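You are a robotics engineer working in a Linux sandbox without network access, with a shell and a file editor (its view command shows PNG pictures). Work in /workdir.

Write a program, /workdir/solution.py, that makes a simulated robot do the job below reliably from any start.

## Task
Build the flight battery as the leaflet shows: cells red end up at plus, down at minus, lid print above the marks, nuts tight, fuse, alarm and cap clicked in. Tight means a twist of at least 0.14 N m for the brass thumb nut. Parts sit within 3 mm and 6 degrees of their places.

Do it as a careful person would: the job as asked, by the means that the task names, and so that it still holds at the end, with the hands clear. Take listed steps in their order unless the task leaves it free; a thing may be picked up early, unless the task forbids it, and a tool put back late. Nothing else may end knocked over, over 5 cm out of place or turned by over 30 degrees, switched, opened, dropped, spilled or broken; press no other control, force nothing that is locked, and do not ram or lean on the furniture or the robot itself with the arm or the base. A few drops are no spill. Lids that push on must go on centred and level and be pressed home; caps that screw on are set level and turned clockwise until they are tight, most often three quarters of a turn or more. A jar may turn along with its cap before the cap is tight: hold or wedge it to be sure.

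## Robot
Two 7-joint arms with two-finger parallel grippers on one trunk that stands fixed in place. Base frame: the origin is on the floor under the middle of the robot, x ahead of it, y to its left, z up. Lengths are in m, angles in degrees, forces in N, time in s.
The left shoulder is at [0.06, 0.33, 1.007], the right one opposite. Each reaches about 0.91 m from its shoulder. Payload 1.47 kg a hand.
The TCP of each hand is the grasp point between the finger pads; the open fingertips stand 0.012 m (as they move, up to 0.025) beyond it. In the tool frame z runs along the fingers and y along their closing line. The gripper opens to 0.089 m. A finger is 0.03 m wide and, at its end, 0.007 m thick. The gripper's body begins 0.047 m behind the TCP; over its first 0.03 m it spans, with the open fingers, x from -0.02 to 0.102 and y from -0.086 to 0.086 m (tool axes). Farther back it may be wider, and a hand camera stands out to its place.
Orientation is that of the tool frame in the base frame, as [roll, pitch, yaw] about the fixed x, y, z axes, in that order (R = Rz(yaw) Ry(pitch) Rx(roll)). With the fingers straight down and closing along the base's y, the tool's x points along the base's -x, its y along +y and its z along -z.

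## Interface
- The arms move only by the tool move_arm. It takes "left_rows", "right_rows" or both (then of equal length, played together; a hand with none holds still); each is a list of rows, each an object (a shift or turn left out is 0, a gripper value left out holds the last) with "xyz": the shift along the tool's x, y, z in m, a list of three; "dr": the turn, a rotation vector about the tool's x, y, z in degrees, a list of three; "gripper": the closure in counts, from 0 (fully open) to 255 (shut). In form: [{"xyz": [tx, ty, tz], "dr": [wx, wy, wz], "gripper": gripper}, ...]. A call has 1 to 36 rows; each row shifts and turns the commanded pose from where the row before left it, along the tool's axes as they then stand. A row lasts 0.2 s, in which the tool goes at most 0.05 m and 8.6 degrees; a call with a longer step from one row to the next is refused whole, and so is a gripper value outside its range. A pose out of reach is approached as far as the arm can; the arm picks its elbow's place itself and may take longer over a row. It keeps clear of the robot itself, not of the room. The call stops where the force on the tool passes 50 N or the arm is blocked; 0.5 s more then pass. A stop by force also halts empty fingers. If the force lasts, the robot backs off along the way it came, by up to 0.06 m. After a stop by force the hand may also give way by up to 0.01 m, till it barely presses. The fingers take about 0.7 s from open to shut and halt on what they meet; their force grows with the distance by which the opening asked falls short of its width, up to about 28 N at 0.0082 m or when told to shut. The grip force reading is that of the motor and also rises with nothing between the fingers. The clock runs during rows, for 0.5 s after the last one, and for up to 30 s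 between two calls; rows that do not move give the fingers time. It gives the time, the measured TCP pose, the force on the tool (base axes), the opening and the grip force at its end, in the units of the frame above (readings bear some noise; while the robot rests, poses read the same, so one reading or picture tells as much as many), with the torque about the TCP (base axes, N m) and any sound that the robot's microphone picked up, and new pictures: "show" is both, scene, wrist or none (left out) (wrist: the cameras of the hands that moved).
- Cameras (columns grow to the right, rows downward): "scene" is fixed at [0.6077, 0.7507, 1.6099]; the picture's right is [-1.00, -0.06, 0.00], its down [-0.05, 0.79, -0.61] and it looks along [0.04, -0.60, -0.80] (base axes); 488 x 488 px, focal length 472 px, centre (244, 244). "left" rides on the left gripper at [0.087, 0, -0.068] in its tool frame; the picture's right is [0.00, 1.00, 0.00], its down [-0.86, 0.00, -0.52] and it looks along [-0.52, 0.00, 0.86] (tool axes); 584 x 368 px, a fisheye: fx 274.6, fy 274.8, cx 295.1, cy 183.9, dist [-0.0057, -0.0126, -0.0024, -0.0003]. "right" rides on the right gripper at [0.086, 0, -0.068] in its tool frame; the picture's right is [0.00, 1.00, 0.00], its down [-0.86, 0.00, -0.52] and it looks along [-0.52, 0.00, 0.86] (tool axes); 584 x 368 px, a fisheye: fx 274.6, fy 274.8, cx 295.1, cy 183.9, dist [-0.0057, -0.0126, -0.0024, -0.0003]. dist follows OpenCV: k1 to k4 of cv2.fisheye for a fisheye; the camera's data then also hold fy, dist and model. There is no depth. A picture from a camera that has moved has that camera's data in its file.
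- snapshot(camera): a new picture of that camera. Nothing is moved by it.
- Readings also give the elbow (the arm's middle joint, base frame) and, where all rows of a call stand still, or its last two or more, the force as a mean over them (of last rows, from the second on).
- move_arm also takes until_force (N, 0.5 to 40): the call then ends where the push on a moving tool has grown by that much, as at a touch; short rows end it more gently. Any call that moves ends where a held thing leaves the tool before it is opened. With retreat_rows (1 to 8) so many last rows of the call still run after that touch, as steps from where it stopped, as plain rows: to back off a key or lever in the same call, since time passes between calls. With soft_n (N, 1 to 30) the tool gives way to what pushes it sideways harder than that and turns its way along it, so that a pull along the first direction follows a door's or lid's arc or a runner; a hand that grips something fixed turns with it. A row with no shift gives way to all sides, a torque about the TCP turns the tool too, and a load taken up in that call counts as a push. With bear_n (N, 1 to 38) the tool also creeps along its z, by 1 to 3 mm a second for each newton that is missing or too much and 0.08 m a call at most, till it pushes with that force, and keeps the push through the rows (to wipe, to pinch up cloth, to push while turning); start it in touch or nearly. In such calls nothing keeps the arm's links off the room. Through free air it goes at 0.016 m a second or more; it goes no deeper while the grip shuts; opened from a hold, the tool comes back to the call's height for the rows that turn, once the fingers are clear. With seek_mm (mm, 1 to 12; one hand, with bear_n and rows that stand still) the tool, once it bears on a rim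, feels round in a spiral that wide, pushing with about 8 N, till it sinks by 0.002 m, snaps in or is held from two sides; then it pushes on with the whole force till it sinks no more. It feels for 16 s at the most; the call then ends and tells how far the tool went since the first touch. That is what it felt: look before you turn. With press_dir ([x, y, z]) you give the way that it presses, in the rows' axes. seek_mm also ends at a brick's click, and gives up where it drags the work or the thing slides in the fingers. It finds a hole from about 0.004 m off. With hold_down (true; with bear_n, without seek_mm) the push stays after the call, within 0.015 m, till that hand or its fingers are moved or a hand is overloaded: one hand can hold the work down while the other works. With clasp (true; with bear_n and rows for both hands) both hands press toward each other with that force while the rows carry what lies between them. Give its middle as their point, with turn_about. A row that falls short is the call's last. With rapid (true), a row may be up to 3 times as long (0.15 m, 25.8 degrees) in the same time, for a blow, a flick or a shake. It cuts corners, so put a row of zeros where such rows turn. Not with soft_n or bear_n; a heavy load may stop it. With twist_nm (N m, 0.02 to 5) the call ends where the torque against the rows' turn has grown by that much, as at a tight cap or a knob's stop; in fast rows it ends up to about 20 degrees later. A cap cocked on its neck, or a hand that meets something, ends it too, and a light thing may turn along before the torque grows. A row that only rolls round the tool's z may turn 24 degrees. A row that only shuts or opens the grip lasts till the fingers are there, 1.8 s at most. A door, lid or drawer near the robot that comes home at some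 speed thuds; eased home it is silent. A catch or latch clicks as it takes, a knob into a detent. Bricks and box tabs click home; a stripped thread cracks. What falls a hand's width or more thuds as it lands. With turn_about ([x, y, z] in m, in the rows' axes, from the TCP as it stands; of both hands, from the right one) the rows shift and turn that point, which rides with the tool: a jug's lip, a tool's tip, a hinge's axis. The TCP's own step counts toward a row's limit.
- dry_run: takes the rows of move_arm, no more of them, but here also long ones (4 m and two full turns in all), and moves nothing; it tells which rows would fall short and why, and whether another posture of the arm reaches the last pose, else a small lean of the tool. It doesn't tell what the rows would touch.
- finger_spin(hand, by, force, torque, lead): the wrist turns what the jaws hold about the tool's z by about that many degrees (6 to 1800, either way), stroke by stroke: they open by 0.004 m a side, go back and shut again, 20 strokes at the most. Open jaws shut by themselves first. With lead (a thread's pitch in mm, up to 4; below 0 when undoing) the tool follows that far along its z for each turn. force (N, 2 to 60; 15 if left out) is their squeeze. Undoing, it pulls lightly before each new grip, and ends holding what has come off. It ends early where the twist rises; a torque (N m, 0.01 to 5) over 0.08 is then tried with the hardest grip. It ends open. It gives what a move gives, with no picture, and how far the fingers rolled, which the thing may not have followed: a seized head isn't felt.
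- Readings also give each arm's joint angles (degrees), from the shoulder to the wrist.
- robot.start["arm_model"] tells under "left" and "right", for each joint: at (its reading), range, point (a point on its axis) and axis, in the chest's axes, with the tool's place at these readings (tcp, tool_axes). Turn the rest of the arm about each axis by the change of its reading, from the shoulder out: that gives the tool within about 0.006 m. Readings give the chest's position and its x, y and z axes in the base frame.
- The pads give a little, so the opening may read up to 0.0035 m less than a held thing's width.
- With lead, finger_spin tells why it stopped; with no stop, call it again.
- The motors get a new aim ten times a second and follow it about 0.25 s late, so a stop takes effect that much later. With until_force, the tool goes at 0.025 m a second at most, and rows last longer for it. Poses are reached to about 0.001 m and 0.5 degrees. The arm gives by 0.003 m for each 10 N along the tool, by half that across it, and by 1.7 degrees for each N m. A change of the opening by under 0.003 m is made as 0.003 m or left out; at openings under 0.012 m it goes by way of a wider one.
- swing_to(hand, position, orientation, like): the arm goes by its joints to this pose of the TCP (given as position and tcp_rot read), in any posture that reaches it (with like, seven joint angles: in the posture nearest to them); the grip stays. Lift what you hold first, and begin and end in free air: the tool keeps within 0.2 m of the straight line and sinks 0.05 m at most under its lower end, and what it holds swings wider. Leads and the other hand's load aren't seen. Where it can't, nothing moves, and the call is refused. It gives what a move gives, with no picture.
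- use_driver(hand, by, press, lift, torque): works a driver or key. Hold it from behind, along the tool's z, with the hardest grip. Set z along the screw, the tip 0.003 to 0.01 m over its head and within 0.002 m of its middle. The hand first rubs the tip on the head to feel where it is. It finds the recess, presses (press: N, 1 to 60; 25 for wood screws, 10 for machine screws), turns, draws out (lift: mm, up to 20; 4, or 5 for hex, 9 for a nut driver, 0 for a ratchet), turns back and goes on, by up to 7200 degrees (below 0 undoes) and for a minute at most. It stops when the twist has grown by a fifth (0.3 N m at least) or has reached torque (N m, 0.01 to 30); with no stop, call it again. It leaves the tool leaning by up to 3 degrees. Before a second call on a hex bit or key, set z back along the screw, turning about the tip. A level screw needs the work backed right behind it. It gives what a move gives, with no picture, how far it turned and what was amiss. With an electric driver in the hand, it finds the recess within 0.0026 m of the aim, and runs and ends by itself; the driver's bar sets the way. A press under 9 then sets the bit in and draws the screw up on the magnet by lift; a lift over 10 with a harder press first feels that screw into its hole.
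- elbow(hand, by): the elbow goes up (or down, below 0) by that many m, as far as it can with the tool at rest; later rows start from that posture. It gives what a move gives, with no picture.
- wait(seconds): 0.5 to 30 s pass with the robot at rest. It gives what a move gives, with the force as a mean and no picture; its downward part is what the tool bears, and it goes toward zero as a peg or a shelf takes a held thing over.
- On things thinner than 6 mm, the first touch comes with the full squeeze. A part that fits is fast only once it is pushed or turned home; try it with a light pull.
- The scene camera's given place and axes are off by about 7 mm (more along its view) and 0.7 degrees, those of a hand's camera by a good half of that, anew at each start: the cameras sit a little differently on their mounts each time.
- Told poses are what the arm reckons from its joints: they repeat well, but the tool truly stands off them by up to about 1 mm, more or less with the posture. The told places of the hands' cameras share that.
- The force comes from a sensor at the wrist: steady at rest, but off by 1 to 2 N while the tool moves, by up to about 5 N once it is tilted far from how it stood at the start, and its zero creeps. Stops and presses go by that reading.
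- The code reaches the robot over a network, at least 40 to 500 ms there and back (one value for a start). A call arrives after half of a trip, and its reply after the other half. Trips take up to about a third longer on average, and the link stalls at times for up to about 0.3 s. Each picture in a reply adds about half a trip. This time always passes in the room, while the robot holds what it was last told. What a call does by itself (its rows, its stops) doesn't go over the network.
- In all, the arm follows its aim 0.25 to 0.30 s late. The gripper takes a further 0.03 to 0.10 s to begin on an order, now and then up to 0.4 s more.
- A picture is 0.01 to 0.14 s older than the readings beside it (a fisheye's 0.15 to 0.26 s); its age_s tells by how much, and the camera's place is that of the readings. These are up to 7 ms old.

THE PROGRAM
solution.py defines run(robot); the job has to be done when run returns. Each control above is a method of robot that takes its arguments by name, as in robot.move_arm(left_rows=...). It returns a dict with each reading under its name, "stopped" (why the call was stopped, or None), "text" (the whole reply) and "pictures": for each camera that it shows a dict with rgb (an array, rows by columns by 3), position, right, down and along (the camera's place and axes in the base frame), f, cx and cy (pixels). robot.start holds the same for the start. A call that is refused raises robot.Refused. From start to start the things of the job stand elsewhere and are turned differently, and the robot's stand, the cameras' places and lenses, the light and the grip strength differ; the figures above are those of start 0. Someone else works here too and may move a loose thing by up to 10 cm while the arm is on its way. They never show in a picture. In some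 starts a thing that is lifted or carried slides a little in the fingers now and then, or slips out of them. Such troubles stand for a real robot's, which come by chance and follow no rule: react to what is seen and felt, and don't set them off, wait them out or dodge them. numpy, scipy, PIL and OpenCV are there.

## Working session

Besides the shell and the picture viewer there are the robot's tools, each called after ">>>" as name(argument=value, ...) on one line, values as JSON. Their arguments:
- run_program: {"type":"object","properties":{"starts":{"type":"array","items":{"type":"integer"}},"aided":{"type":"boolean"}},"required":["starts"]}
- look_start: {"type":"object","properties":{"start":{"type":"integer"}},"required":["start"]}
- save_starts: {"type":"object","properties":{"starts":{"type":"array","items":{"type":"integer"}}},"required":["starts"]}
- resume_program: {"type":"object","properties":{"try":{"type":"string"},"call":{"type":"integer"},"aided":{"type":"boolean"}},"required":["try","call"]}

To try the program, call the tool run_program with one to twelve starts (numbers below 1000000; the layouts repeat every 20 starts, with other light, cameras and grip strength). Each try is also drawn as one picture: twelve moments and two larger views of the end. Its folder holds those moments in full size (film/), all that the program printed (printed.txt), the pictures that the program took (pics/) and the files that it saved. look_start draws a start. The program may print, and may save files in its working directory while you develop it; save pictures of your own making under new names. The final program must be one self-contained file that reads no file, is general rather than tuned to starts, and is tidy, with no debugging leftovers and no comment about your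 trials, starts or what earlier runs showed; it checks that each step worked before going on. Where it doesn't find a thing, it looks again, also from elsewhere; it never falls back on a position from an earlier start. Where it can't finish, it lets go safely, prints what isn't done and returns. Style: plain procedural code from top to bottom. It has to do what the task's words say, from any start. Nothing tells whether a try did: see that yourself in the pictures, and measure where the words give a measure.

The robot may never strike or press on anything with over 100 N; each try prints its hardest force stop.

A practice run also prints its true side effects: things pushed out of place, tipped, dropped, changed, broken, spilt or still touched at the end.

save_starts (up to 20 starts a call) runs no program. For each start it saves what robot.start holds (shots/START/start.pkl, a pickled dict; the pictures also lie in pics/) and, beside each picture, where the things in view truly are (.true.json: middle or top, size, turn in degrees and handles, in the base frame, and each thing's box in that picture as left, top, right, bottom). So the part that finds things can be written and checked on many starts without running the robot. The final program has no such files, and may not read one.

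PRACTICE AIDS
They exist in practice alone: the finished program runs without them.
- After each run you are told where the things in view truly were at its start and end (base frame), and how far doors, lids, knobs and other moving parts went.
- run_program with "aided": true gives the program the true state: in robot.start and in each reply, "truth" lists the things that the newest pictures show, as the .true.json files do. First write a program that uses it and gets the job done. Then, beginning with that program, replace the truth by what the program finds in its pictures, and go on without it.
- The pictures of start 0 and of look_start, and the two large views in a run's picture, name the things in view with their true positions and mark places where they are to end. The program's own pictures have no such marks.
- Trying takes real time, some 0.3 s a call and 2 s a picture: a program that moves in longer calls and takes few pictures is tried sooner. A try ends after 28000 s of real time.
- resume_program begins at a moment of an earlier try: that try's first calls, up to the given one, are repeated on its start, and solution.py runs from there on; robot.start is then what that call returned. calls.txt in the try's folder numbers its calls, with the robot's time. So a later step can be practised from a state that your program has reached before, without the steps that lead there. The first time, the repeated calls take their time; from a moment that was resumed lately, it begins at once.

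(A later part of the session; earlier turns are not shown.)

```bash
cd /workdir; ls dev dev/src; wc -l dev/src/*.py
```

```text
dev:
__pycache__
a.png
b.png
b.sh
brief.sh
build.sh
c.png
c.sh
cache
cal6.pkl
colours.pkl
d.png
d1.py
d2.py
d3.py
d4.py
dbg.py
dims.py
e1.py
ed.py
fcal.pkl
finger.py
fitdims.py
full.sh
kin.py
lib.py
off.py
prog.py
res.sh
sb.sh
sheet.py
sheet0.png
sheet1.png
sheet2.png
sheet3.png
sheet4.png
show.py
src
src_020
src_021
src_025
t1.py
t10.py
t11.py
t12.py
t13.py
t14.py
t15.py
t16.py
t17.py
t18.py
t19.py
t2.py
t20.py
t21.py
t22.py
t23.py
t24.py
t25.py
t26.py
t27.py
t28.py
t29.py
t3.py
t30.py
t31.py
t32.py
t4.py
t5.py
t6.py
t7.py
t8.py
t9.py
trace.txt
x1.py
x2.py
x3.py
x4.py

dev/src:
a_geometry.py
b_shapes.py
c_vision.py
d_motion.py
e_grasps.py
f_handling.py
g_task.py
   248 dev/src/a_geometry.py
   144 dev/src/b_shapes.py
   508 dev/src/c_vision.py
   328 dev/src/d_motion.py
   294 dev/src/e_grasps.py
   373 dev/src/f_handling.py
   474 dev/src/g_task.py
  2369 total
```

```bash
cd /workdir/dev; cat src/a_geometry.py src/b_shapes.py
```

```text
"""Builds the flight battery: finds each part with the hand cameras, then fits it."""
from functools import lru_cache, partial
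from itertools import product

import cv2
import numpy as np
from scipy import ndimage
from scipy.spatial.transform import Rotation

MM = 0.001
DEGREE = np.pi / 180
TABLE = 0.740
X, Y, Z = np.eye(3)
HANDS = ("left", "right")
OTHER = {"left": "right", "right": "left"}

readings = {}  # the robot's latest readings
aims = {}      # each hand's commanded pose, where it is known better than from the readings
holding = {}   # for a hand that holds something: the thing, its pose in the tool frame and the grip
mounts = {}    # each camera's offset from its told place
whites = {}    # how each camera sees the table's grey
things = []    # all that has been found; a part of the pack has its seat under "fitted"
homes = {}     # where a board lay before it was slid
sounds = []    # what has been heard since a part was last taken
shunned = []   # the plans that have been tried in vain on the present part


class Setback(Exception):
    """A step that has not worked."""


def require(outcome, trouble):
    if not outcome:
        raise Setback(trouble)
    return outcome


# ---------------------------------------------------------------- poses

def unit(v):
    return v / (np.linalg.norm(v, axis=-1, keepdims=True) + 1e-12)


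def turn(axis, degrees):
    return cv2.Rodrigues(unit(np.array(axis, float)) * degrees * DEGREE)[0]


def turn_vector(rotation):
    return Rotation.from_matrix(rotation).as_rotvec()


def angle_between(a, b):
    return np.degrees(np.arccos(np.clip(np.dot(unit(a), unit(b)), -1, 1)))


def turn_onto(a, b):
    """The shortest turn that takes direction a onto direction b."""
    axis = np.cross(a, b)
    return turn(axis if np.linalg.norm(axis) > 1e-9 else np.cross(a, X + 0.01 * Y), angle_between(a, b))


def frame(position=(0, 0, 0), rotation=np.eye(3)):
    pose = np.eye(4)
    pose[:3, :3], pose[:3, 3] = rotation, position
    return pose


def inverse(pose):
    return frame(-pose[:3, :3].T @ pose[:3, 3], pose[:3, :3].T)


def carry(pose, points):
    return points @ pose[:3, :3].T + pose[:3, 3]


def shifted(pose, shift):
    return frame(pose[:3, 3] + shift, pose[:3, :3])


def twisted(twists):
    """Poses from twists: a shift and a rotation vector each."""
    flat = np.reshape(twists, (-1, 6))
    poses = np.tile(np.eye(4), (len(flat), 1, 1))
    poses[:, :3, :3], poses[:, :3, 3] = Rotation.from_rotvec(flat[:, 3:]).as_matrix(), flat[:, :3]
    return poses.reshape(np.shape(twists)[:-1] + (4, 4))


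def twist_between(start, end):
    """The twist, in the start's own axes, that leads to the end."""
    step = inverse(start) @ end
    return np.r_[step[:3, 3], turn_vector(step[:3, :3])]


def spread(mm, degrees):
    return np.r_[np.broadcast_to(mm, 3) * MM, np.broadcast_to(degrees, 3) * DEGREE]


# ---------------------------------------------------------------- bodies made of blocks

def box(colour, x, y, z):
    """A block given by its ranges in mm; one number stands for a range about zero."""
    spans = np.array([(-s, s) if np.isscalar(s) else sorted(s) for s in (x, y, z)], float) * MM
    return {"colour": colour, "round": False, "mid": spans.mean(1), "half": np.ptp(spans, axis=1) / 2}


def slab(colour, middle, half, z):
    """A block given by its middle and half sizes in plan."""
    return box(colour, *[(m - h, m + h) for m, h in zip(middle, half)], z)


def rod(colour, x, radius, z):
    """An upright cylinder on the x axis."""
    return {**slab(colour, (x, 0), (radius, radius), z), "round": True}


def mirrored(axis, *blocks):
    return [{**block, "mid": block["mid"] * flip} for block in blocks for flip in (1, 1 - 2 * axis)]


def distance_to(block, points):
    """Signed distance from points to a block's surface."""
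    a, b, c = (np.abs(points[..., k] - block["mid"][k]) - block["half"][k] for k in range(3))
    if block["round"]:
        a = np.hypot(a + block["half"][0], b + block["half"][1]) - block["half"][0]
        b = np.minimum(a, 0)
    outside = np.sqrt(np.maximum(a, 0) ** 2 + np.maximum(b, 0) ** 2 + np.maximum(c, 0) ** 2)
    return outside + np.minimum(np.maximum(np.maximum(a, b), c), 0)


def block_at(blocks, points):
    """Index of the block that fills each point, or -1; a hole cuts the blocks before it."""
    found = np.full(points.shape[:-1], -1)
    for index, block in enumerate(blocks):
        found[distance_to(block, points) < 0] = -1 if block["colour"] == "hole" else index
    return found


def passage(block, eye, rays):
    """How far along the rays a block begins and ends."""
    start, half = (eye - block["mid"]).astype(np.float32), block["half"].astype(np.float32)
    middle, reach = -start[:, None] / rays, half[:, None] / np.abs(rays)
    if not block["round"]:
        return (middle - reach).max(0), (middle + reach).min(0)
    flat = rays[0] ** 2 + rays[1] ** 2
    nearest = -(start[0] * rays[0] + start[1] * rays[1]) / flat
    miss = (start[0] * rays[1] - start[1] * rays[0]) ** 2 / flat
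    chord = np.sqrt(np.maximum(half[0] ** 2 - miss, 0) / flat)
    return np.maximum(middle[2] - reach[2], nearest - chord), np.minimum(middle[2] + reach[2], nearest + chord)


def cast(blocks, eye, rays):
    """The distance to the first surface that each unit ray meets, and that block's index or -1."""
    rays = np.ascontiguousarray(np.where(np.abs(rays) < 1e-7, 1e-7, rays).T, np.float32)
    passages = [passage(block, eye, rays) for block in blocks]
    holes = [(k, *passages[k]) for k, block in enumerate(blocks) if block["colour"] == "hole"]
    depth, found = np.full(rays.shape[1], np.inf, np.float32), np.full(rays.shape[1], -1)
    for index, (block, (enter, leave)) in enumerate(zip(blocks, passages)):
        if block["colour"] != "hole":
            for _, begin, end in 2 * [hole for hole in holes if hole[0] > index]:
                enter = np.where((begin - 0.01 * MM < enter) & (enter < end), end, enter)
            hit = (enter > 0) & (enter < leave - 0.01 * MM) & (enter < depth + 0.01 * MM)
            depth[hit], found[hit] = enter[hit], index
    return depth, found


def steps_across(half, spacing):
    count = max(1, round(2 * half / spacing))
    return (np.arange(count) + 0.5) / count * 2 - 1


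def outwards(radius, spacing):
    angles = np.pi * steps_across(max(np.pi * radius, 4 * spacing), spacing)
    return np.c_[np.cos(angles), np.sin(angles), 0 * angles]


def rim_samples(block, spacing):
    """Rows of (place in block units, normal of one face, normal of the other) along a block's edges."""
    if block["round"]:
        return [(out + end, out, end) for out in outwards(block["half"][0], spacing) for end in (Z, -Z)]
    return [(t * along + a + b, a, b)
            for k, (along, one, other) in enumerate(((X, Y, Z), (Y, Z, X), (Z, X, Y)))
            for t in steps_across(block["half"][k], spacing) for a in (one, -one) for b in (other, -other)]


def edge_samples(blocks, spacing):
    """Points and tangents of the outer edges and colour borders of a body."""
    colours = np.array([block["colour"] for block in blocks] + ["hole"])
    points, tangents = [], []
    for index, block in enumerate(blocks):
        place, one, other = np.array(rim_samples(block, spacing)).transpose(1, 0, 2)
        at = block["mid"] + place * block["half"]
        around = np.array([block_at(blocks, at + 0.2 * MM * (a * one + b * other))
                           for a in (-1, 1) for b in (-1, 1)])
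        filled = (around >= 0).sum(0)
        mixed = ((around >= 0) & (colours[around] != block["colour"])).any(0)
        if block["colour"] == "hole":
            keep = filled == 1
        else:
            keep = (around[0] == index) & ((filled == 1) | (mixed & (filled < 4)))
        points.append(at[keep])
        tangents.append(np.cross(one, other)[keep])
    return np.concatenate(points), np.concatenate(tangents)


def outline_samples(shape, eye):
    """The edge samples of a body, with the flanks of its cylinders as the eye sees them."""
    points, tangents = ([part] for part in shape["edges"])
    for block in shape["blocks"]:
        towards = (eye - block["mid"]) * [1, 1, 0]
        cosine = block["half"][0] / (np.linalg.norm(towards) + 1e-9)
        if block["round"] and block["colour"] != "hole" and cosine < 1 and block["half"][2] > MM:
            heights = steps_across(block["half"][2], shape["spacing"])[:, None] * block["half"][2] * Z
            for side in (-1, 1):
                out = cosine * unit(towards) + side * np.sqrt(1 - cosine ** 2) * np.cross(Z, unit(towards))
                points.append(block["mid"] + out * block["half"][0] + heights)
                tangents.append(np.tile(Z, (len(heights), 1)))
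    return np.concatenate(points), np.concatenate(tangents)


def face_samples(block, spacing):
    """Rows of (place in block units, normal scaled by the area it stands for) on a block's faces."""
    half, rows = block["half"], []
    if block["round"]:
        around, heights = outwards(half[0], spacing), steps_across(half[2], spacing)
        area = 4 * np.pi * half[0] * half[2] / len(around) / len(heights)
        rows += [(out + t * Z, out * area) for out in around for t in heights]
    for i, j, k in [(0, 1, 2)] if block["round"] else [(0, 1, 2), (1, 2, 0), (2, 0, 1)]:
        cells = list(product(steps_across(half[i], spacing), steps_across(half[j], spacing)))
        area, axes = 4 * half[i] * half[j] / len(cells), np.eye(3)
        rows += [(a * axes[i] + b * axes[j] + side * axes[k], side * axes[k] * area)
                 for a, b in cells for side in (-1, 1) if not block["round"] or np.hypot(a, b) < 1]
    return rows


def surface_samples(blocks, spacing):
    """Points, area-scaled normals and colours of a body's outer faces, sorted by colour."""
    points, normals, colours = [], [], []
    for index, block in sorted(enumerate(blocks), key=lambda item: item[1]["colour"]):
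        place, normal = np.array(face_samples(block, spacing)).transpose(1, 0, 2)
        at = block["mid"] + place * block["half"]
        under, over = (block_at(blocks, at + side * 0.1 * MM * unit(normal)) for side in (-1, 1))
        keep = (over < 0) & (under == index)
        points += list(at[keep])
        normals += list(normal[keep])
        colours += [block["colour"]] * keep.sum()
    return np.array(points), np.array(normals), np.array(colours)


# ---------------------------------------------------------------- the parts
# Sizes are in mm. Each part's x runs along the pack, y across it and z up, as it is fitted.
# The base's marks face -y and begin with plus at -x.

WELLS = [-62.5 + 25 * k for k in range(6)]
WINDOWS = (-50, 0, 50)
STUD = 89
SOCKETS = {"fuse": -41.1, "alarm": 0, "cap": 39}
BLOCKS = {
    "base": [box("orange", 99, 21, (0, 18)), *mirrored(X, box("orange", (75, 99), 21, (18, 55))),
             *[rod("hole", x, 10.9, (6, 18)) for x in WELLS], *mirrored(Y, box("hole", 80, (14.4, 18), (7, 55))),
             *mirrored(X, rod("steel", STUD, 2, (55, 106)), rod("steel", STUD, 2.4, (106, 119.5)))],
    "studs": mirrored(X, rod("steel", STUD, 2.4, (106, 119.5))),
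    "cell": [rod("blue", 0, 10.5, (0, 61)), rod("red", 0, 10.5, (61, 69.5)),
             rod("steel", 0, 4.5, (69, 70)), rod("steel", 0, 9, (0, 0.5))],
    "grid": [box("slate", 77, 14, (0, 10)), *mirrored(X, box("slate", (77, 99), 14, (0, 25))),
             *[slab("hole", (x, 0), (21.5, 7.5), (0, 10)) for x in WINDOWS],
             *mirrored(X, rod("hole", STUD, 2.7, (0, 25)))],
    "link": [box("orange", 21, 7, (0, 1.2)), box("red", 9, 2.8, (1.2, 16))],
    "panel": [box("lime", 79, 1.5, (0, 89))],
    "lid": [box("orange", 99, 21, (0, 12)), *mirrored(X, rod("hole", STUD, 2.7, (0, 12))),
            *[slab(colour, (SOCKETS[plug], 0), half, (12, 20)) for plug, outer, rim, slot in
              (("fuse", "black", (15.7, 4), (13, 1)), ("alarm", "white", (12, 5.9), (8.8, 2.4)),
               ("cap", "yellow", (10, 6), (7.3, 3))) for colour, half in ((outer, rim), ("hole", slot))]],
    "nut": [rod("brass", 0, 10, (4.5, 15)), rod("brass", 0, 6.3, (0, 4.5)), rod("hole", 0, 2.6, (0, 15))],
    "fuse": [box("green", 14.5, 4, (0, 20)), *mirrored(X, box("steel", (4.4, 12.5), 0.5, (-7.2, 0)))],
    "alarm": [box("black", 11.8, 6.8, (0, 19.6)), box("white", 8.6, 2, (-6.2, 0)),
              *mirrored(X, rod("white", 5.8, 4.3, (19.6, 21.4)))],
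    "cap": [box("yellow", 9.3, 5, (0, 16)), box("yellow", 6.8, 2.4, (-7, 0))],
    "tray": [box("wood", 125, 145, (0, 8)),
             *[slab(colour, (x, -68), (a - wall, b - wall), (8, 16))
               for x, a, b in ((75, 17.6, 5.4), (0, 11.6, 7.6), (-75, 13.3, 7))
               for colour, wall in (("wood", 0), ("hole", 4.1))]],
    "rack": [box("wood", 110, 145, (0, 8)),
             *[slab(colour, middle, (half, half), (8, 18)) for middle in product((-60, 0, 60), (-110, -45))
               for colour, half in (("wood", 15.6), ("hole", 11.9))],
             *[slab(colour, (0, y), half, (8, 20)) for y in (46.5, 118)
               for colour, half in (("wood", (86, 7.4)), ("hole", (80.5, 2.2)))]],
    "leaflet": [box("white", 8, 222, (0, 310))],  # with a margin all round
}
BOARDS = ("tray", "rack")
KEY_COLOURS = {"link": "red"}  # what shows a part from afar, where that isn't its first block


def tip_at(width):
    """How far the fingertips stand beyond the TCP at an opening."""
    return np.sqrt(0.055 ** 2 - (width / 2 - 0.0089) ** 2) - 0.031


def finger_blocks(width):
    pad, tip = width / 2 / MM + 0.15, tip_at(width) / MM
    return mirrored(Y, box("black", (-15.5, 12.2), (pad, pad + 1.6), (tip - 38, tip)),
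                    box("black", 15, (pad + 1.6, pad + 6.9), (tip - 39, tip - 1.2)),
                    box("black", 7, (pad + 6.9, pad + 13.8), (tip - 39, tip - 10.3)))


def hand_blocks(width):
    """The gripper with its linkage and camera, in the tool frame."""
    pad, tip = width / 2 / MM, tip_at(width) / MM
    linkage = mirrored(Y, box("black", 17, (pad + 1, pad + 19), (tip - 50, tip - 33)),
                       box("black", 17, (pad / 2, pad + 34), (tip - 62, tip - 44)),
                       box("black", 17, (pad / 4, min(pad + 50, 87)), (-85, tip - 54)))
    return finger_blocks(width) + linkage + [
        box("black", (-24, 30), 54, (-100, -47)), box("black", 40, 54, (-165, -100)),
        box("black", (-63, -30), 30, (-122, -78)), box("black", (30, 90), 18, (-130, -90)),
        box("black", (70, 118), 24, (-102, -56))]


def body_of(blocks, spacing):
    edges = edge_samples(blocks, spacing)
    middle = (edges[0].min(0) + edges[0].max(0)) / 2
    corners = [block["mid"] + block["half"] * np.array(place) for block in blocks if block["colour"] != "hole"
               for place in ([out + end for out in outwards(1, 0.4) for end in (Z, -Z)] if block["round"]
                             else product((-1, 1), repeat=3))]
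    return {"blocks": blocks, "spacing": spacing, "edges": edges, "middle": middle,
            "corners": np.r_[corners, edges[0][::7]],
            "half": np.ptp(edges[0], axis=0) / 2, "radius": np.linalg.norm(edges[0] - middle, axis=1).max()}


@lru_cache(maxsize=None)
def hand_shape(width_mm):
    shape = body_of(hand_blocks(width_mm * MM), 12 * MM)
    return {**shape, "skin": np.r_[shape["corners"], shape["edges"][0]]}


def sphere_directions(count):
    heights = steps_across(1, 2 / count)
    angles, radii = np.arange(count) * np.pi * (3 - np.sqrt(5)), np.sqrt(1 - heights ** 2)
    return np.c_[radii * np.cos(angles), radii * np.sin(angles), heights]


SIGHTS = sphere_directions(120)


@lru_cache(maxsize=None)
def shape_of(kind):
    """A part's blocks and samples, with the area that each sample shows toward each line of sight."""
    blocks = BLOCKS[kind]
    size = np.sqrt(np.prod(np.sort(2 * blocks[0]["half"])[1:]))
    shape = body_of(blocks, np.clip(size / 30, 1 * MM, 3 * MM))
    points, normals, colours = surface_samples(blocks, min(size / 11, 12 * MM))
    areas = []
    for sight in SIGHTS:
        rays = points - shape["middle"] - sight
        free = cast(blocks, shape["middle"] + sight, unit(rays))[0] > np.linalg.norm(rays, axis=1) - MM
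        areas.append(np.maximum(normals @ sight, 0) * free)
    skin = np.r_[surface_samples(blocks, min(size / 8, 8 * MM))[0], edge_samples(blocks, 3 * MM)[0]]
    return {**shape, "points": points.astype(np.float32), "colours": colours, "skin": skin,
            "areas": np.array(areas, np.float32) / np.sum(areas, axis=1).mean()}


def new_thing(kind, pose):
    return {"kind": kind, "shape": shape_of(kind), "pose": pose}


def middle_of(thing):
    return carry(thing["pose"], thing["shape"]["middle"])


def is_small(thing):
    return thing["shape"]["radius"] < 0.06


def all_but(*left_out):
    return [thing for thing in things if not any(thing is other for other in left_out)]


def pack_parts():
    return [thing for thing in things if "fitted" in thing]


def stands_level(kind):
    return kind in (*BOARDS, "base") or kind.startswith("pack")


def over_pack(points):
    """Which points lie over the pack's outline, once it has been begun."""
    found = np.zeros(points.shape[:-1], bool)
    for base in pack_parts():
        if base["kind"] == "base":
            found |= (np.abs(carry(inverse(base["pose"]), points)[..., :2]) < (0.105, 0.028)).all(-1)
    return found
```

```bash
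cd /workdir/dev; cat src/d_motion.py
```

```text
# ---------------------------------------------------------------- the arms

def joints(hand):
    return np.array(readings[hand + "_joint angles"], float)


def shoulder(hand):
    return np.add(readings["chest position"], readings["arm_model"][hand]["point"][0])


def side_of(hand):
    return np.sign(shoulder(hand)[1])


def chain(hand, angles):
    """For rows of joint angles: the tool's poses, and a point on each joint's axis with that axis."""
    model = readings["arm_model"][hand]
    poses = np.tile(frame(readings["chest position"], np.transpose(readings["chest axes"])), (len(angles), 1, 1))
    axes, points = unit(np.array(model["axis"])), np.array(model["point"])
    turns = twisted(np.pad((angles - model["at"])[..., None] * DEGREE * axes, ((0, 0), (0, 0), (3, 0))))
    turns[..., :3, 3] = points - np.einsum("nkij,kj->nki", turns[..., :3, :3], points)
    pivots, directions = np.zeros((2, len(angles), 7, 3))
    for k in range(7):
        pivots[:, k], directions[:, k] = poses[:, :3] @ np.r_[points[k], 1], poses[:, :3, :3] @ axes[k]
        poses = poses @ turns[:, k]
    return poses @ frame(model["tcp"], np.transpose(model["tool_axes"])), pivots, directions


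def stretch(hand, poses):
    """The share of its length that the arm needs for these tool poses."""
    along = poses[..., :3, 2]
    flange = poses[..., :3, 3] - 0.247 * along - shoulder(hand)
    depth = (flange * along).sum(-1)
    return np.hypot(depth, np.linalg.norm(flange - depth[..., None] * along, axis=-1) - 0.076) / 0.649


def solve_joints(hand, poses, angles, easing=0):
    """Joint angles for the poses from these first guesses, and which of them succeeded. So many of the first
    steps also ease the elbow up."""
    low, high = (np.array(readings["arm_model"][hand]["range"]) + (7, -7)).T
    limits = np.minimum(low, angles), np.maximum(high, angles)
    for step in range(32):
        reached, pivots, axes = chain(hand, angles)
        error = np.c_[poses[:, :3, 3] - reached[:, :3, 3],
                      0.2 * turn_vector(poses[:, :3, :3] @ reached[:, :3, :3].swapaxes(1, 2))]
        slopes = np.concatenate([np.cross(axes, reached[:, None, :3, 3] - pivots), 0.2 * axes], 2) * DEGREE
        wish = np.zeros_like(angles)
        if step < easing:
            wish[:, 2], wish[:, 6] = -0.4 * angles[:, 2], np.clip(angles[:, 6], -155, 155) - angles[:, 6]
        rest = error - np.einsum("nk,nki->ni", wish, slopes)
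        change = wish + (slopes @ np.linalg.solve(slopes.swapaxes(1, 2) @ slopes + 3e-8 * np.eye(6), rest[..., None]))[..., 0]
        largest = np.abs(change).max(1, keepdims=True)
        if largest.max() < 0.05:
            break
        angles = np.clip(angles + change * 25 / np.maximum(largest, 25), *limits)
    return angles, np.linalg.norm(error, axis=1) < MM


def posture(hand, pose):
    """An easy posture for a tool pose, or None."""
    if stretch(hand, pose) > 0.992:
        return None
    out = pose[:3, 3] - 0.247 * pose[:3, 2] - shoulder(hand)
    heading = np.arctan2(out[1], out[0]) / DEGREE * readings["arm_model"][hand]["axis"][0][2]
    lean = np.arcsin(pose[:3, 2] @ unit(out * (1, 1, 0))) / DEGREE
    guess = np.array([heading, 15, 0, 95, 0, 70 - lean, 0])
    (reached,), _, (axes,) = chain(hand, guess[None])
    left = reached[:3, :3].T @ pose[:3, :3]
    roll = np.arctan2(left[1, 0] - left[0, 1], left[0, 0] + left[1, 1]) / DEGREE * np.sign(axes[6] @ reached[:3, 2])
    rolls = [roll] if abs(roll) < 120 else [roll, roll - 360 * np.sign(roll)]
    angles, solved = solve_joints(hand, np.array([pose] * len(rolls)),
                                  np.array([np.r_[guess[:6], np.clip(roll, -160, 160)] for roll in rolls]), 22)
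    return min(angles[solved], key=strain, default=None)


def strain(angles):
    """A cost for a posture that is twisted, stretched or near a joint's end."""
    return (abs(angles[2]) + max(abs(angles[4]) - 60, 0) + 2 * max(abs(angles[6]) - 140, 0)
            + max(50 - angles[3], 0) + max(angles[3] - 155, 0)) / 30


def arm_balls(hand, angles):
    """Centres and radii of balls that cover an arm from its elbow to the gripper."""
    (pose,), (pivots,), _ = chain(hand, angles[None])
    centres = np.r_[np.linspace(pivots[3], pivots[5], 6), carry(pose, np.outer((-0.19, -0.25), Z))]
    return centres, np.array([0.075, 0.065, 0.06, 0.06, 0.06, 0.07, 0.05, 0.055])


# ---------------------------------------------------------------- keeping clear

def cloud_of(bodies):
    return np.concatenate([np.zeros((0, 3))] + [carry(body["pose"], body["shape"]["skin"]) for body in bodies])


def arm_skin(hand, angles):
    centres, radii = arm_balls(hand, angles)
    return (centres[:, None] + radii[:, None, None] * SIGHTS[::2]).reshape(-1, 3)


def obstacles(hand):
    """Points on all that a hand must keep off, the other arm included."""
    held, other = [holding[hand]["thing"]] if hand in holding else [], OTHER[hand]
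    return np.r_[cloud_of(all_but(*held) + [hand_thing(other)]), arm_skin(other, joints(other))]


def gap(shape, pose, cloud, enough=0.04):
    """The room between a body and a cloud of points, up to what is enough."""
    points = carry(inverse(pose), cloud)
    points = points[(np.abs(points - shape["middle"]) < shape["half"] + enough).all(1)]
    return min([enough] + [distance_to(block, points).min() for block in shape["blocks"]
                           if len(points) and block["colour"] != "hole"])


def arm_gap(hand, angles, cloud):
    centres, radii = arm_balls(hand, angles)
    apart = np.sqrt(((cloud[::3, None] - centres) ** 2).sum(2).min(0))
    return (np.minimum(apart, centres[:, 2] - TABLE) - radii).min()


def room_at(hand, pose, cloud):
    """The room round a hand and what it holds at a tool pose."""
    bodies = [(hand_thing(hand)["shape"], pose)]
    if hand in holding:
        bodies.append((holding[hand]["thing"]["shape"], pose @ holding[hand]["pose"]))
    return min(min(gap(shape, at, cloud), height_of(shape, at)) for shape, at in bodies)


# ---------------------------------------------------------------- moving

def squeeze_of(grip):
    """The opening to ask for the full grip."""
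    return max(grip["width"] - 9 * MM, 0)


def note(reply):
    """Takes in a reply's readings. What a hand holds goes along with it, as long as it keeps the fingers apart."""
    readings.update({name: value for name, value in reply.items() if name != "pictures"})
    sounds.append(str(reply.get("heard")))
    for hand, hold in list(holding.items()):
        thing = hold["thing"]
        thing["pose"] = tool(hand) @ hold["pose"]
        if readings[hand + "_gripper_width"] < squeeze_of(hold["grip"]) + 1.2 * MM:
            del holding[hand]
            things[:] = all_but(thing)
            raise Setback(f"the {thing['kind']} slipped out of the fingers")
    return reply


def rows_through(start, poses, pace):
    """Rows that lead through the poses, and the pose in which they end. Each makes up for the last one's rounding."""
    rows, at = [], start
    for begin, end in zip([start, *poses], poses):
        twist = twist_between(begin, end)
        count = int(max(np.linalg.norm(twist[:3]) / pace, np.linalg.norm(twist[3:]) / DEGREE / 7)) + 1
        for pose in begin @ twisted(np.outer(np.arange(1, count + 1) / count, twist)):
            step = twist_between(at, pose)
            rows.append({"xyz": step[:3].round(4).tolist(), "dr": np.degrees(step[3:]).round(1).tolist()})
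            at = at @ twisted(np.r_[rows[-1]["xyz"], np.radians(rows[-1]["dr"])])
    return rows, at


def move(robot, hand, *poses, pace=0.03, **guard):
    """Moves the tool straight through the poses; gives why it stopped early, or None. Rows count from the
    commanded pose, about which the measured one scatters, so that pose is kept track of."""
    rows, end = rows_through(aims.pop(hand, tool(hand)), poses, pace)
    for first in range(0, len(rows), 36):
        stopped = note(robot.move_arm(**{hand + "_rows": rows[first:first + 36]}, **guard))["stopped"]
        if stopped:
            return stopped
    if apart(end, tool(hand)) < 3 * MM:
        aims[hand] = end @ twisted(twist_between(end, tool(hand)) * np.repeat((0.25, 0.7), 3))
    return None


def set_opening(robot, hand, width):
    counts = np.interp(-width / MM, (-88.8, -66.8, -44, -22.1, -12, 0), (0, 64, 128, 192, 220, 255))
    note(robot.move_arm(**{hand + "_rows": [{"gripper": round(counts)}]}))


def raised(hand, pose, height):
    """A pose that much higher, and nearer to the shoulder where the arm would be too short."""
    pose = shifted(pose, height * Z)
    inward = unit((shoulder(hand) - pose[:3, 3]) * (1, 1, 0))
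    return shifted(pose, inward * min(height, 0.7 * max(stretch(hand, pose) - 0.97, 0)))


def straight_is_clear(hand, start, end, cloud, margin):
    twist = twist_between(start, end)
    count = int(np.linalg.norm(twist[:3]) / 0.02 + np.linalg.norm(twist[3:]) / DEGREE / 8) + 1
    return all(room_at(hand, start @ twisted(twist * k / count), cloud) > margin for k in range(1, count))


def swing_is_clear(hand, start, end, cloud):
    count = int(np.abs(end - start).max() / 5) + 4
    path = np.linspace(start, end, count)
    return all(room_at(hand, pose, cloud) > 0.022 and arm_gap(hand, angles, cloud) > 0.005
               for angles, pose in zip(path, chain(hand, path)[0]))


def exits(hand, pose, angles, cloud, margin):
    """Poses in free air that a straight line joins with this one, upward or toward the hand's own side,
    each with its distance and its posture."""
    homeward = unit((parking(hand)[:3, 3] - pose[:3, 3]) * (1, 1, 0))
    steps = (0, 0), (0.04, 0), (0.09, 0), (0.15, 0), (0.22, 0), (0.04, 0.08), (0.1, 0.14)
    ends = np.array([raised(hand, shifted(pose, aside * homeward), height) for height, aside in steps])
    postures, solved = solve_joints(hand, ends, np.array([angles] * len(ends)))
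    postures[0], solved[0] = angles, True
    return [(apart(pose, end), end, at) for end, at in zip(ends[solved], postures[solved])
            if room_at(hand, end, cloud) > 0.025 and arm_gap(hand, at, cloud) > 0.005
            and straight_is_clear(hand, pose, end, cloud, margin)]


def route(hand, goal):
    """A clear way to a pose: where to rise to, where to swing to and in which posture. None if there is none."""
    start, cloud = tool(hand), obstacles(hand)
    margin = min(room_at(hand, start, cloud), room_at(hand, goal, cloud), 0.012) - 3 * MM
    final = posture(hand, goal)
    if final is None:
        return None
    if (np.abs(final - joints(hand)).max() < 25 and np.linalg.norm(twist_between(start, goal)[3:]) < 25 * DEGREE
            and straight_is_clear(hand, start, goal, cloud, margin)):
        return start, None, None
    pairs = product(exits(hand, start, joints(hand), cloud, margin), exits(hand, goal, final, cloud, margin))
    for (_, rise, first), (_, top, last) in sorted(pairs, key=lambda pair: np.hypot(pair[0][0], pair[1][0])):
        if swing_is_clear(hand, first, last, cloud):
            return rise, top, last
    return None


def apart(one, other):
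    return np.linalg.norm(one[:3, 3] - other[:3, 3])


def swing(robot, hand, pose, angles):
    """Moves by the joints to a pose in a posture, in pieces so that the arm keeps to the way that was checked.
    Where a piece is refused, the tool is led along the same curve. Gives why it stopped early, or None."""
    pieces = int(np.abs(angles - joints(hand)).max() / (50 if hand in holding else 130)) + 1
    path = np.linspace(joints(hand), angles, 10 * pieces + 1)
    poses = np.r_[chain(hand, path[:-1])[0], [pose]]
    for end in range(10, len(path), 10):
        aims.pop(hand, None)
        euler = Rotation.from_matrix(poses[end, :3, :3]).as_euler("xyz", degrees=True)
        try:
            stopped = note(robot.swing_to(hand=hand, position=poses[end, :3, 3].tolist(), orientation=euler.tolist(),
                                          like=path[end].tolist()))["stopped"]
        except robot.Refused:
            stopped = move(robot, hand, *poses[end - 8:end + 1:2])
        if stopped:
            return stopped
    return None


def travel(robot, hand, goal, make_way=True):
    """Brings the tool to a pose through free air; the other arm steps aside if it has to."""
    way, other = route(hand, goal), OTHER[hand]
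    if way is None:
        return make_way and not is_parked(other) and park(robot, other) and travel(robot, hand, goal, False)
    rise, top, angles = way
    stopped = ((apart(rise, tool(hand)) > MM and move(robot, hand, rise))
               or (top is not None and swing(robot, hand, top, angles))
               or ((top is None or apart(top, goal) > MM) and move(robot, hand, goal)))
    return not stopped and apart(tool(hand), goal) < 4 * MM


def pointing(heading, lean, roll=0):
    """The fingers down and leaning toward a heading; with no roll the camera is on that side."""
    return turn(Z, heading) @ turn(Y, -lean) @ np.diag([1.0, -1, -1]) @ turn(Z, roll)


def parking(hand):
    return frame((0.42, 0.5 * side_of(hand), 1.0), pointing(0, 15))


def is_parked(hand):
    return apart(tool(hand), parking(hand)) < 0.02


def park(robot, hand):
    return hand not in holding and (is_parked(hand) or travel(robot, hand, parking(hand), False))


# ---------------------------------------------------------------- looking

CAMERA = frame((0.0865, 0, -0.068), np.transpose([(0, 1, 0), (-0.8556, 0, -0.5177), (-0.5177, 0, 0.8556)]))


def pictures(robot, *hands):
    """Fresh pictures from the hands' cameras, taken at rest."""
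    note(robot.wait(seconds=0.5))
    return [view_from(hand, robot.snapshot(camera=hand)["pictures"][hand]) for hand in hands]


def aimed(rotation, spot, distance, above=0):
    """The tool pose whose camera sees the spot at a distance, so many degrees above the picture's middle."""
    return frame(spot - rotation @ carry(CAMERA, turn(X, above) @ Z * distance), rotation)


def viewpoints(hand, spot, distance, wish, marks, others, reserved=()):
    """Tool poses with room, best first, from which the camera sees the marks past the other things.
    The wish gives the cost of each direction from the spot to the camera."""
    out = spot - shoulder(hand)
    ahead = np.arctan2(out[1], out[0]) / DEGREE
    rotations = [pointing(ahead, 0, roll) for roll in range(-150, 151, 30)]
    rotations += [pointing(ahead + side, lean, roll) for side in range(-160, 181, 20) for lean in (15, 30, 45, 60, 72)
                  for roll in (range(-150, 181, 30) if lean < 50 else (0, -40, 40, -80, 80)) if abs(side) + lean < 190]
    choices = list(product(rotations, (1, 1.25, 1.6), (-5, 8, 20)))
    poses = np.array([aimed(rotation, spot, distance * scale, above) for rotation, scale, above in choices])
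    eyes = (poses @ CAMERA)[:, :3, 3]
    turning = np.linalg.norm(turn_vector(poses[:, :3, :3] @ tool(hand)[:3, :3].T), axis=1)
    across = np.maximum(side_of(hand) * (spot[1] - poses[:, 1, 3] + 0.1 * poses[:, 1, 2]) + 0.04, 0)
    costs = wish(unit(eyes - spot)) + 0.3 * turning + 25 * across * (OTHER[hand] in holding)
    costs += [3 * scale + abs(above - 8) / 40 for _, scale, above in choices]
    usable = np.flatnonzero((stretch(hand, poses) < 0.98) & (poses[:, 2, 3] > TABLE + 0.045))
    cloud, found = np.r_[obstacles(hand), cloud_of(reserved)], []
    for k in usable[np.argsort(costs[usable])]:
        while found and min(found)[0] <= costs[k]:
            yield poses[found.pop(found.index(min(found)))[1]]
        if room_at(hand, poses[k], cloud) > 0.025 and (hidden := blocked(eyes[k], marks, others).mean()) < 0.7:
            angles = posture(hand, poses[k])
            if angles is not None and strain(angles) < 2.5 and arm_gap(hand, angles, cloud) > 0.02:
                found.append((costs[k] + 3 * hidden + 0.3 * strain(angles), k))
    yield from (poses[k] for _, k in sorted(found))


def take_viewpoint(robot, hand, poses):
    return any(travel(robot, hand, pose, False) for _, pose in zip(range(5), poses))
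```

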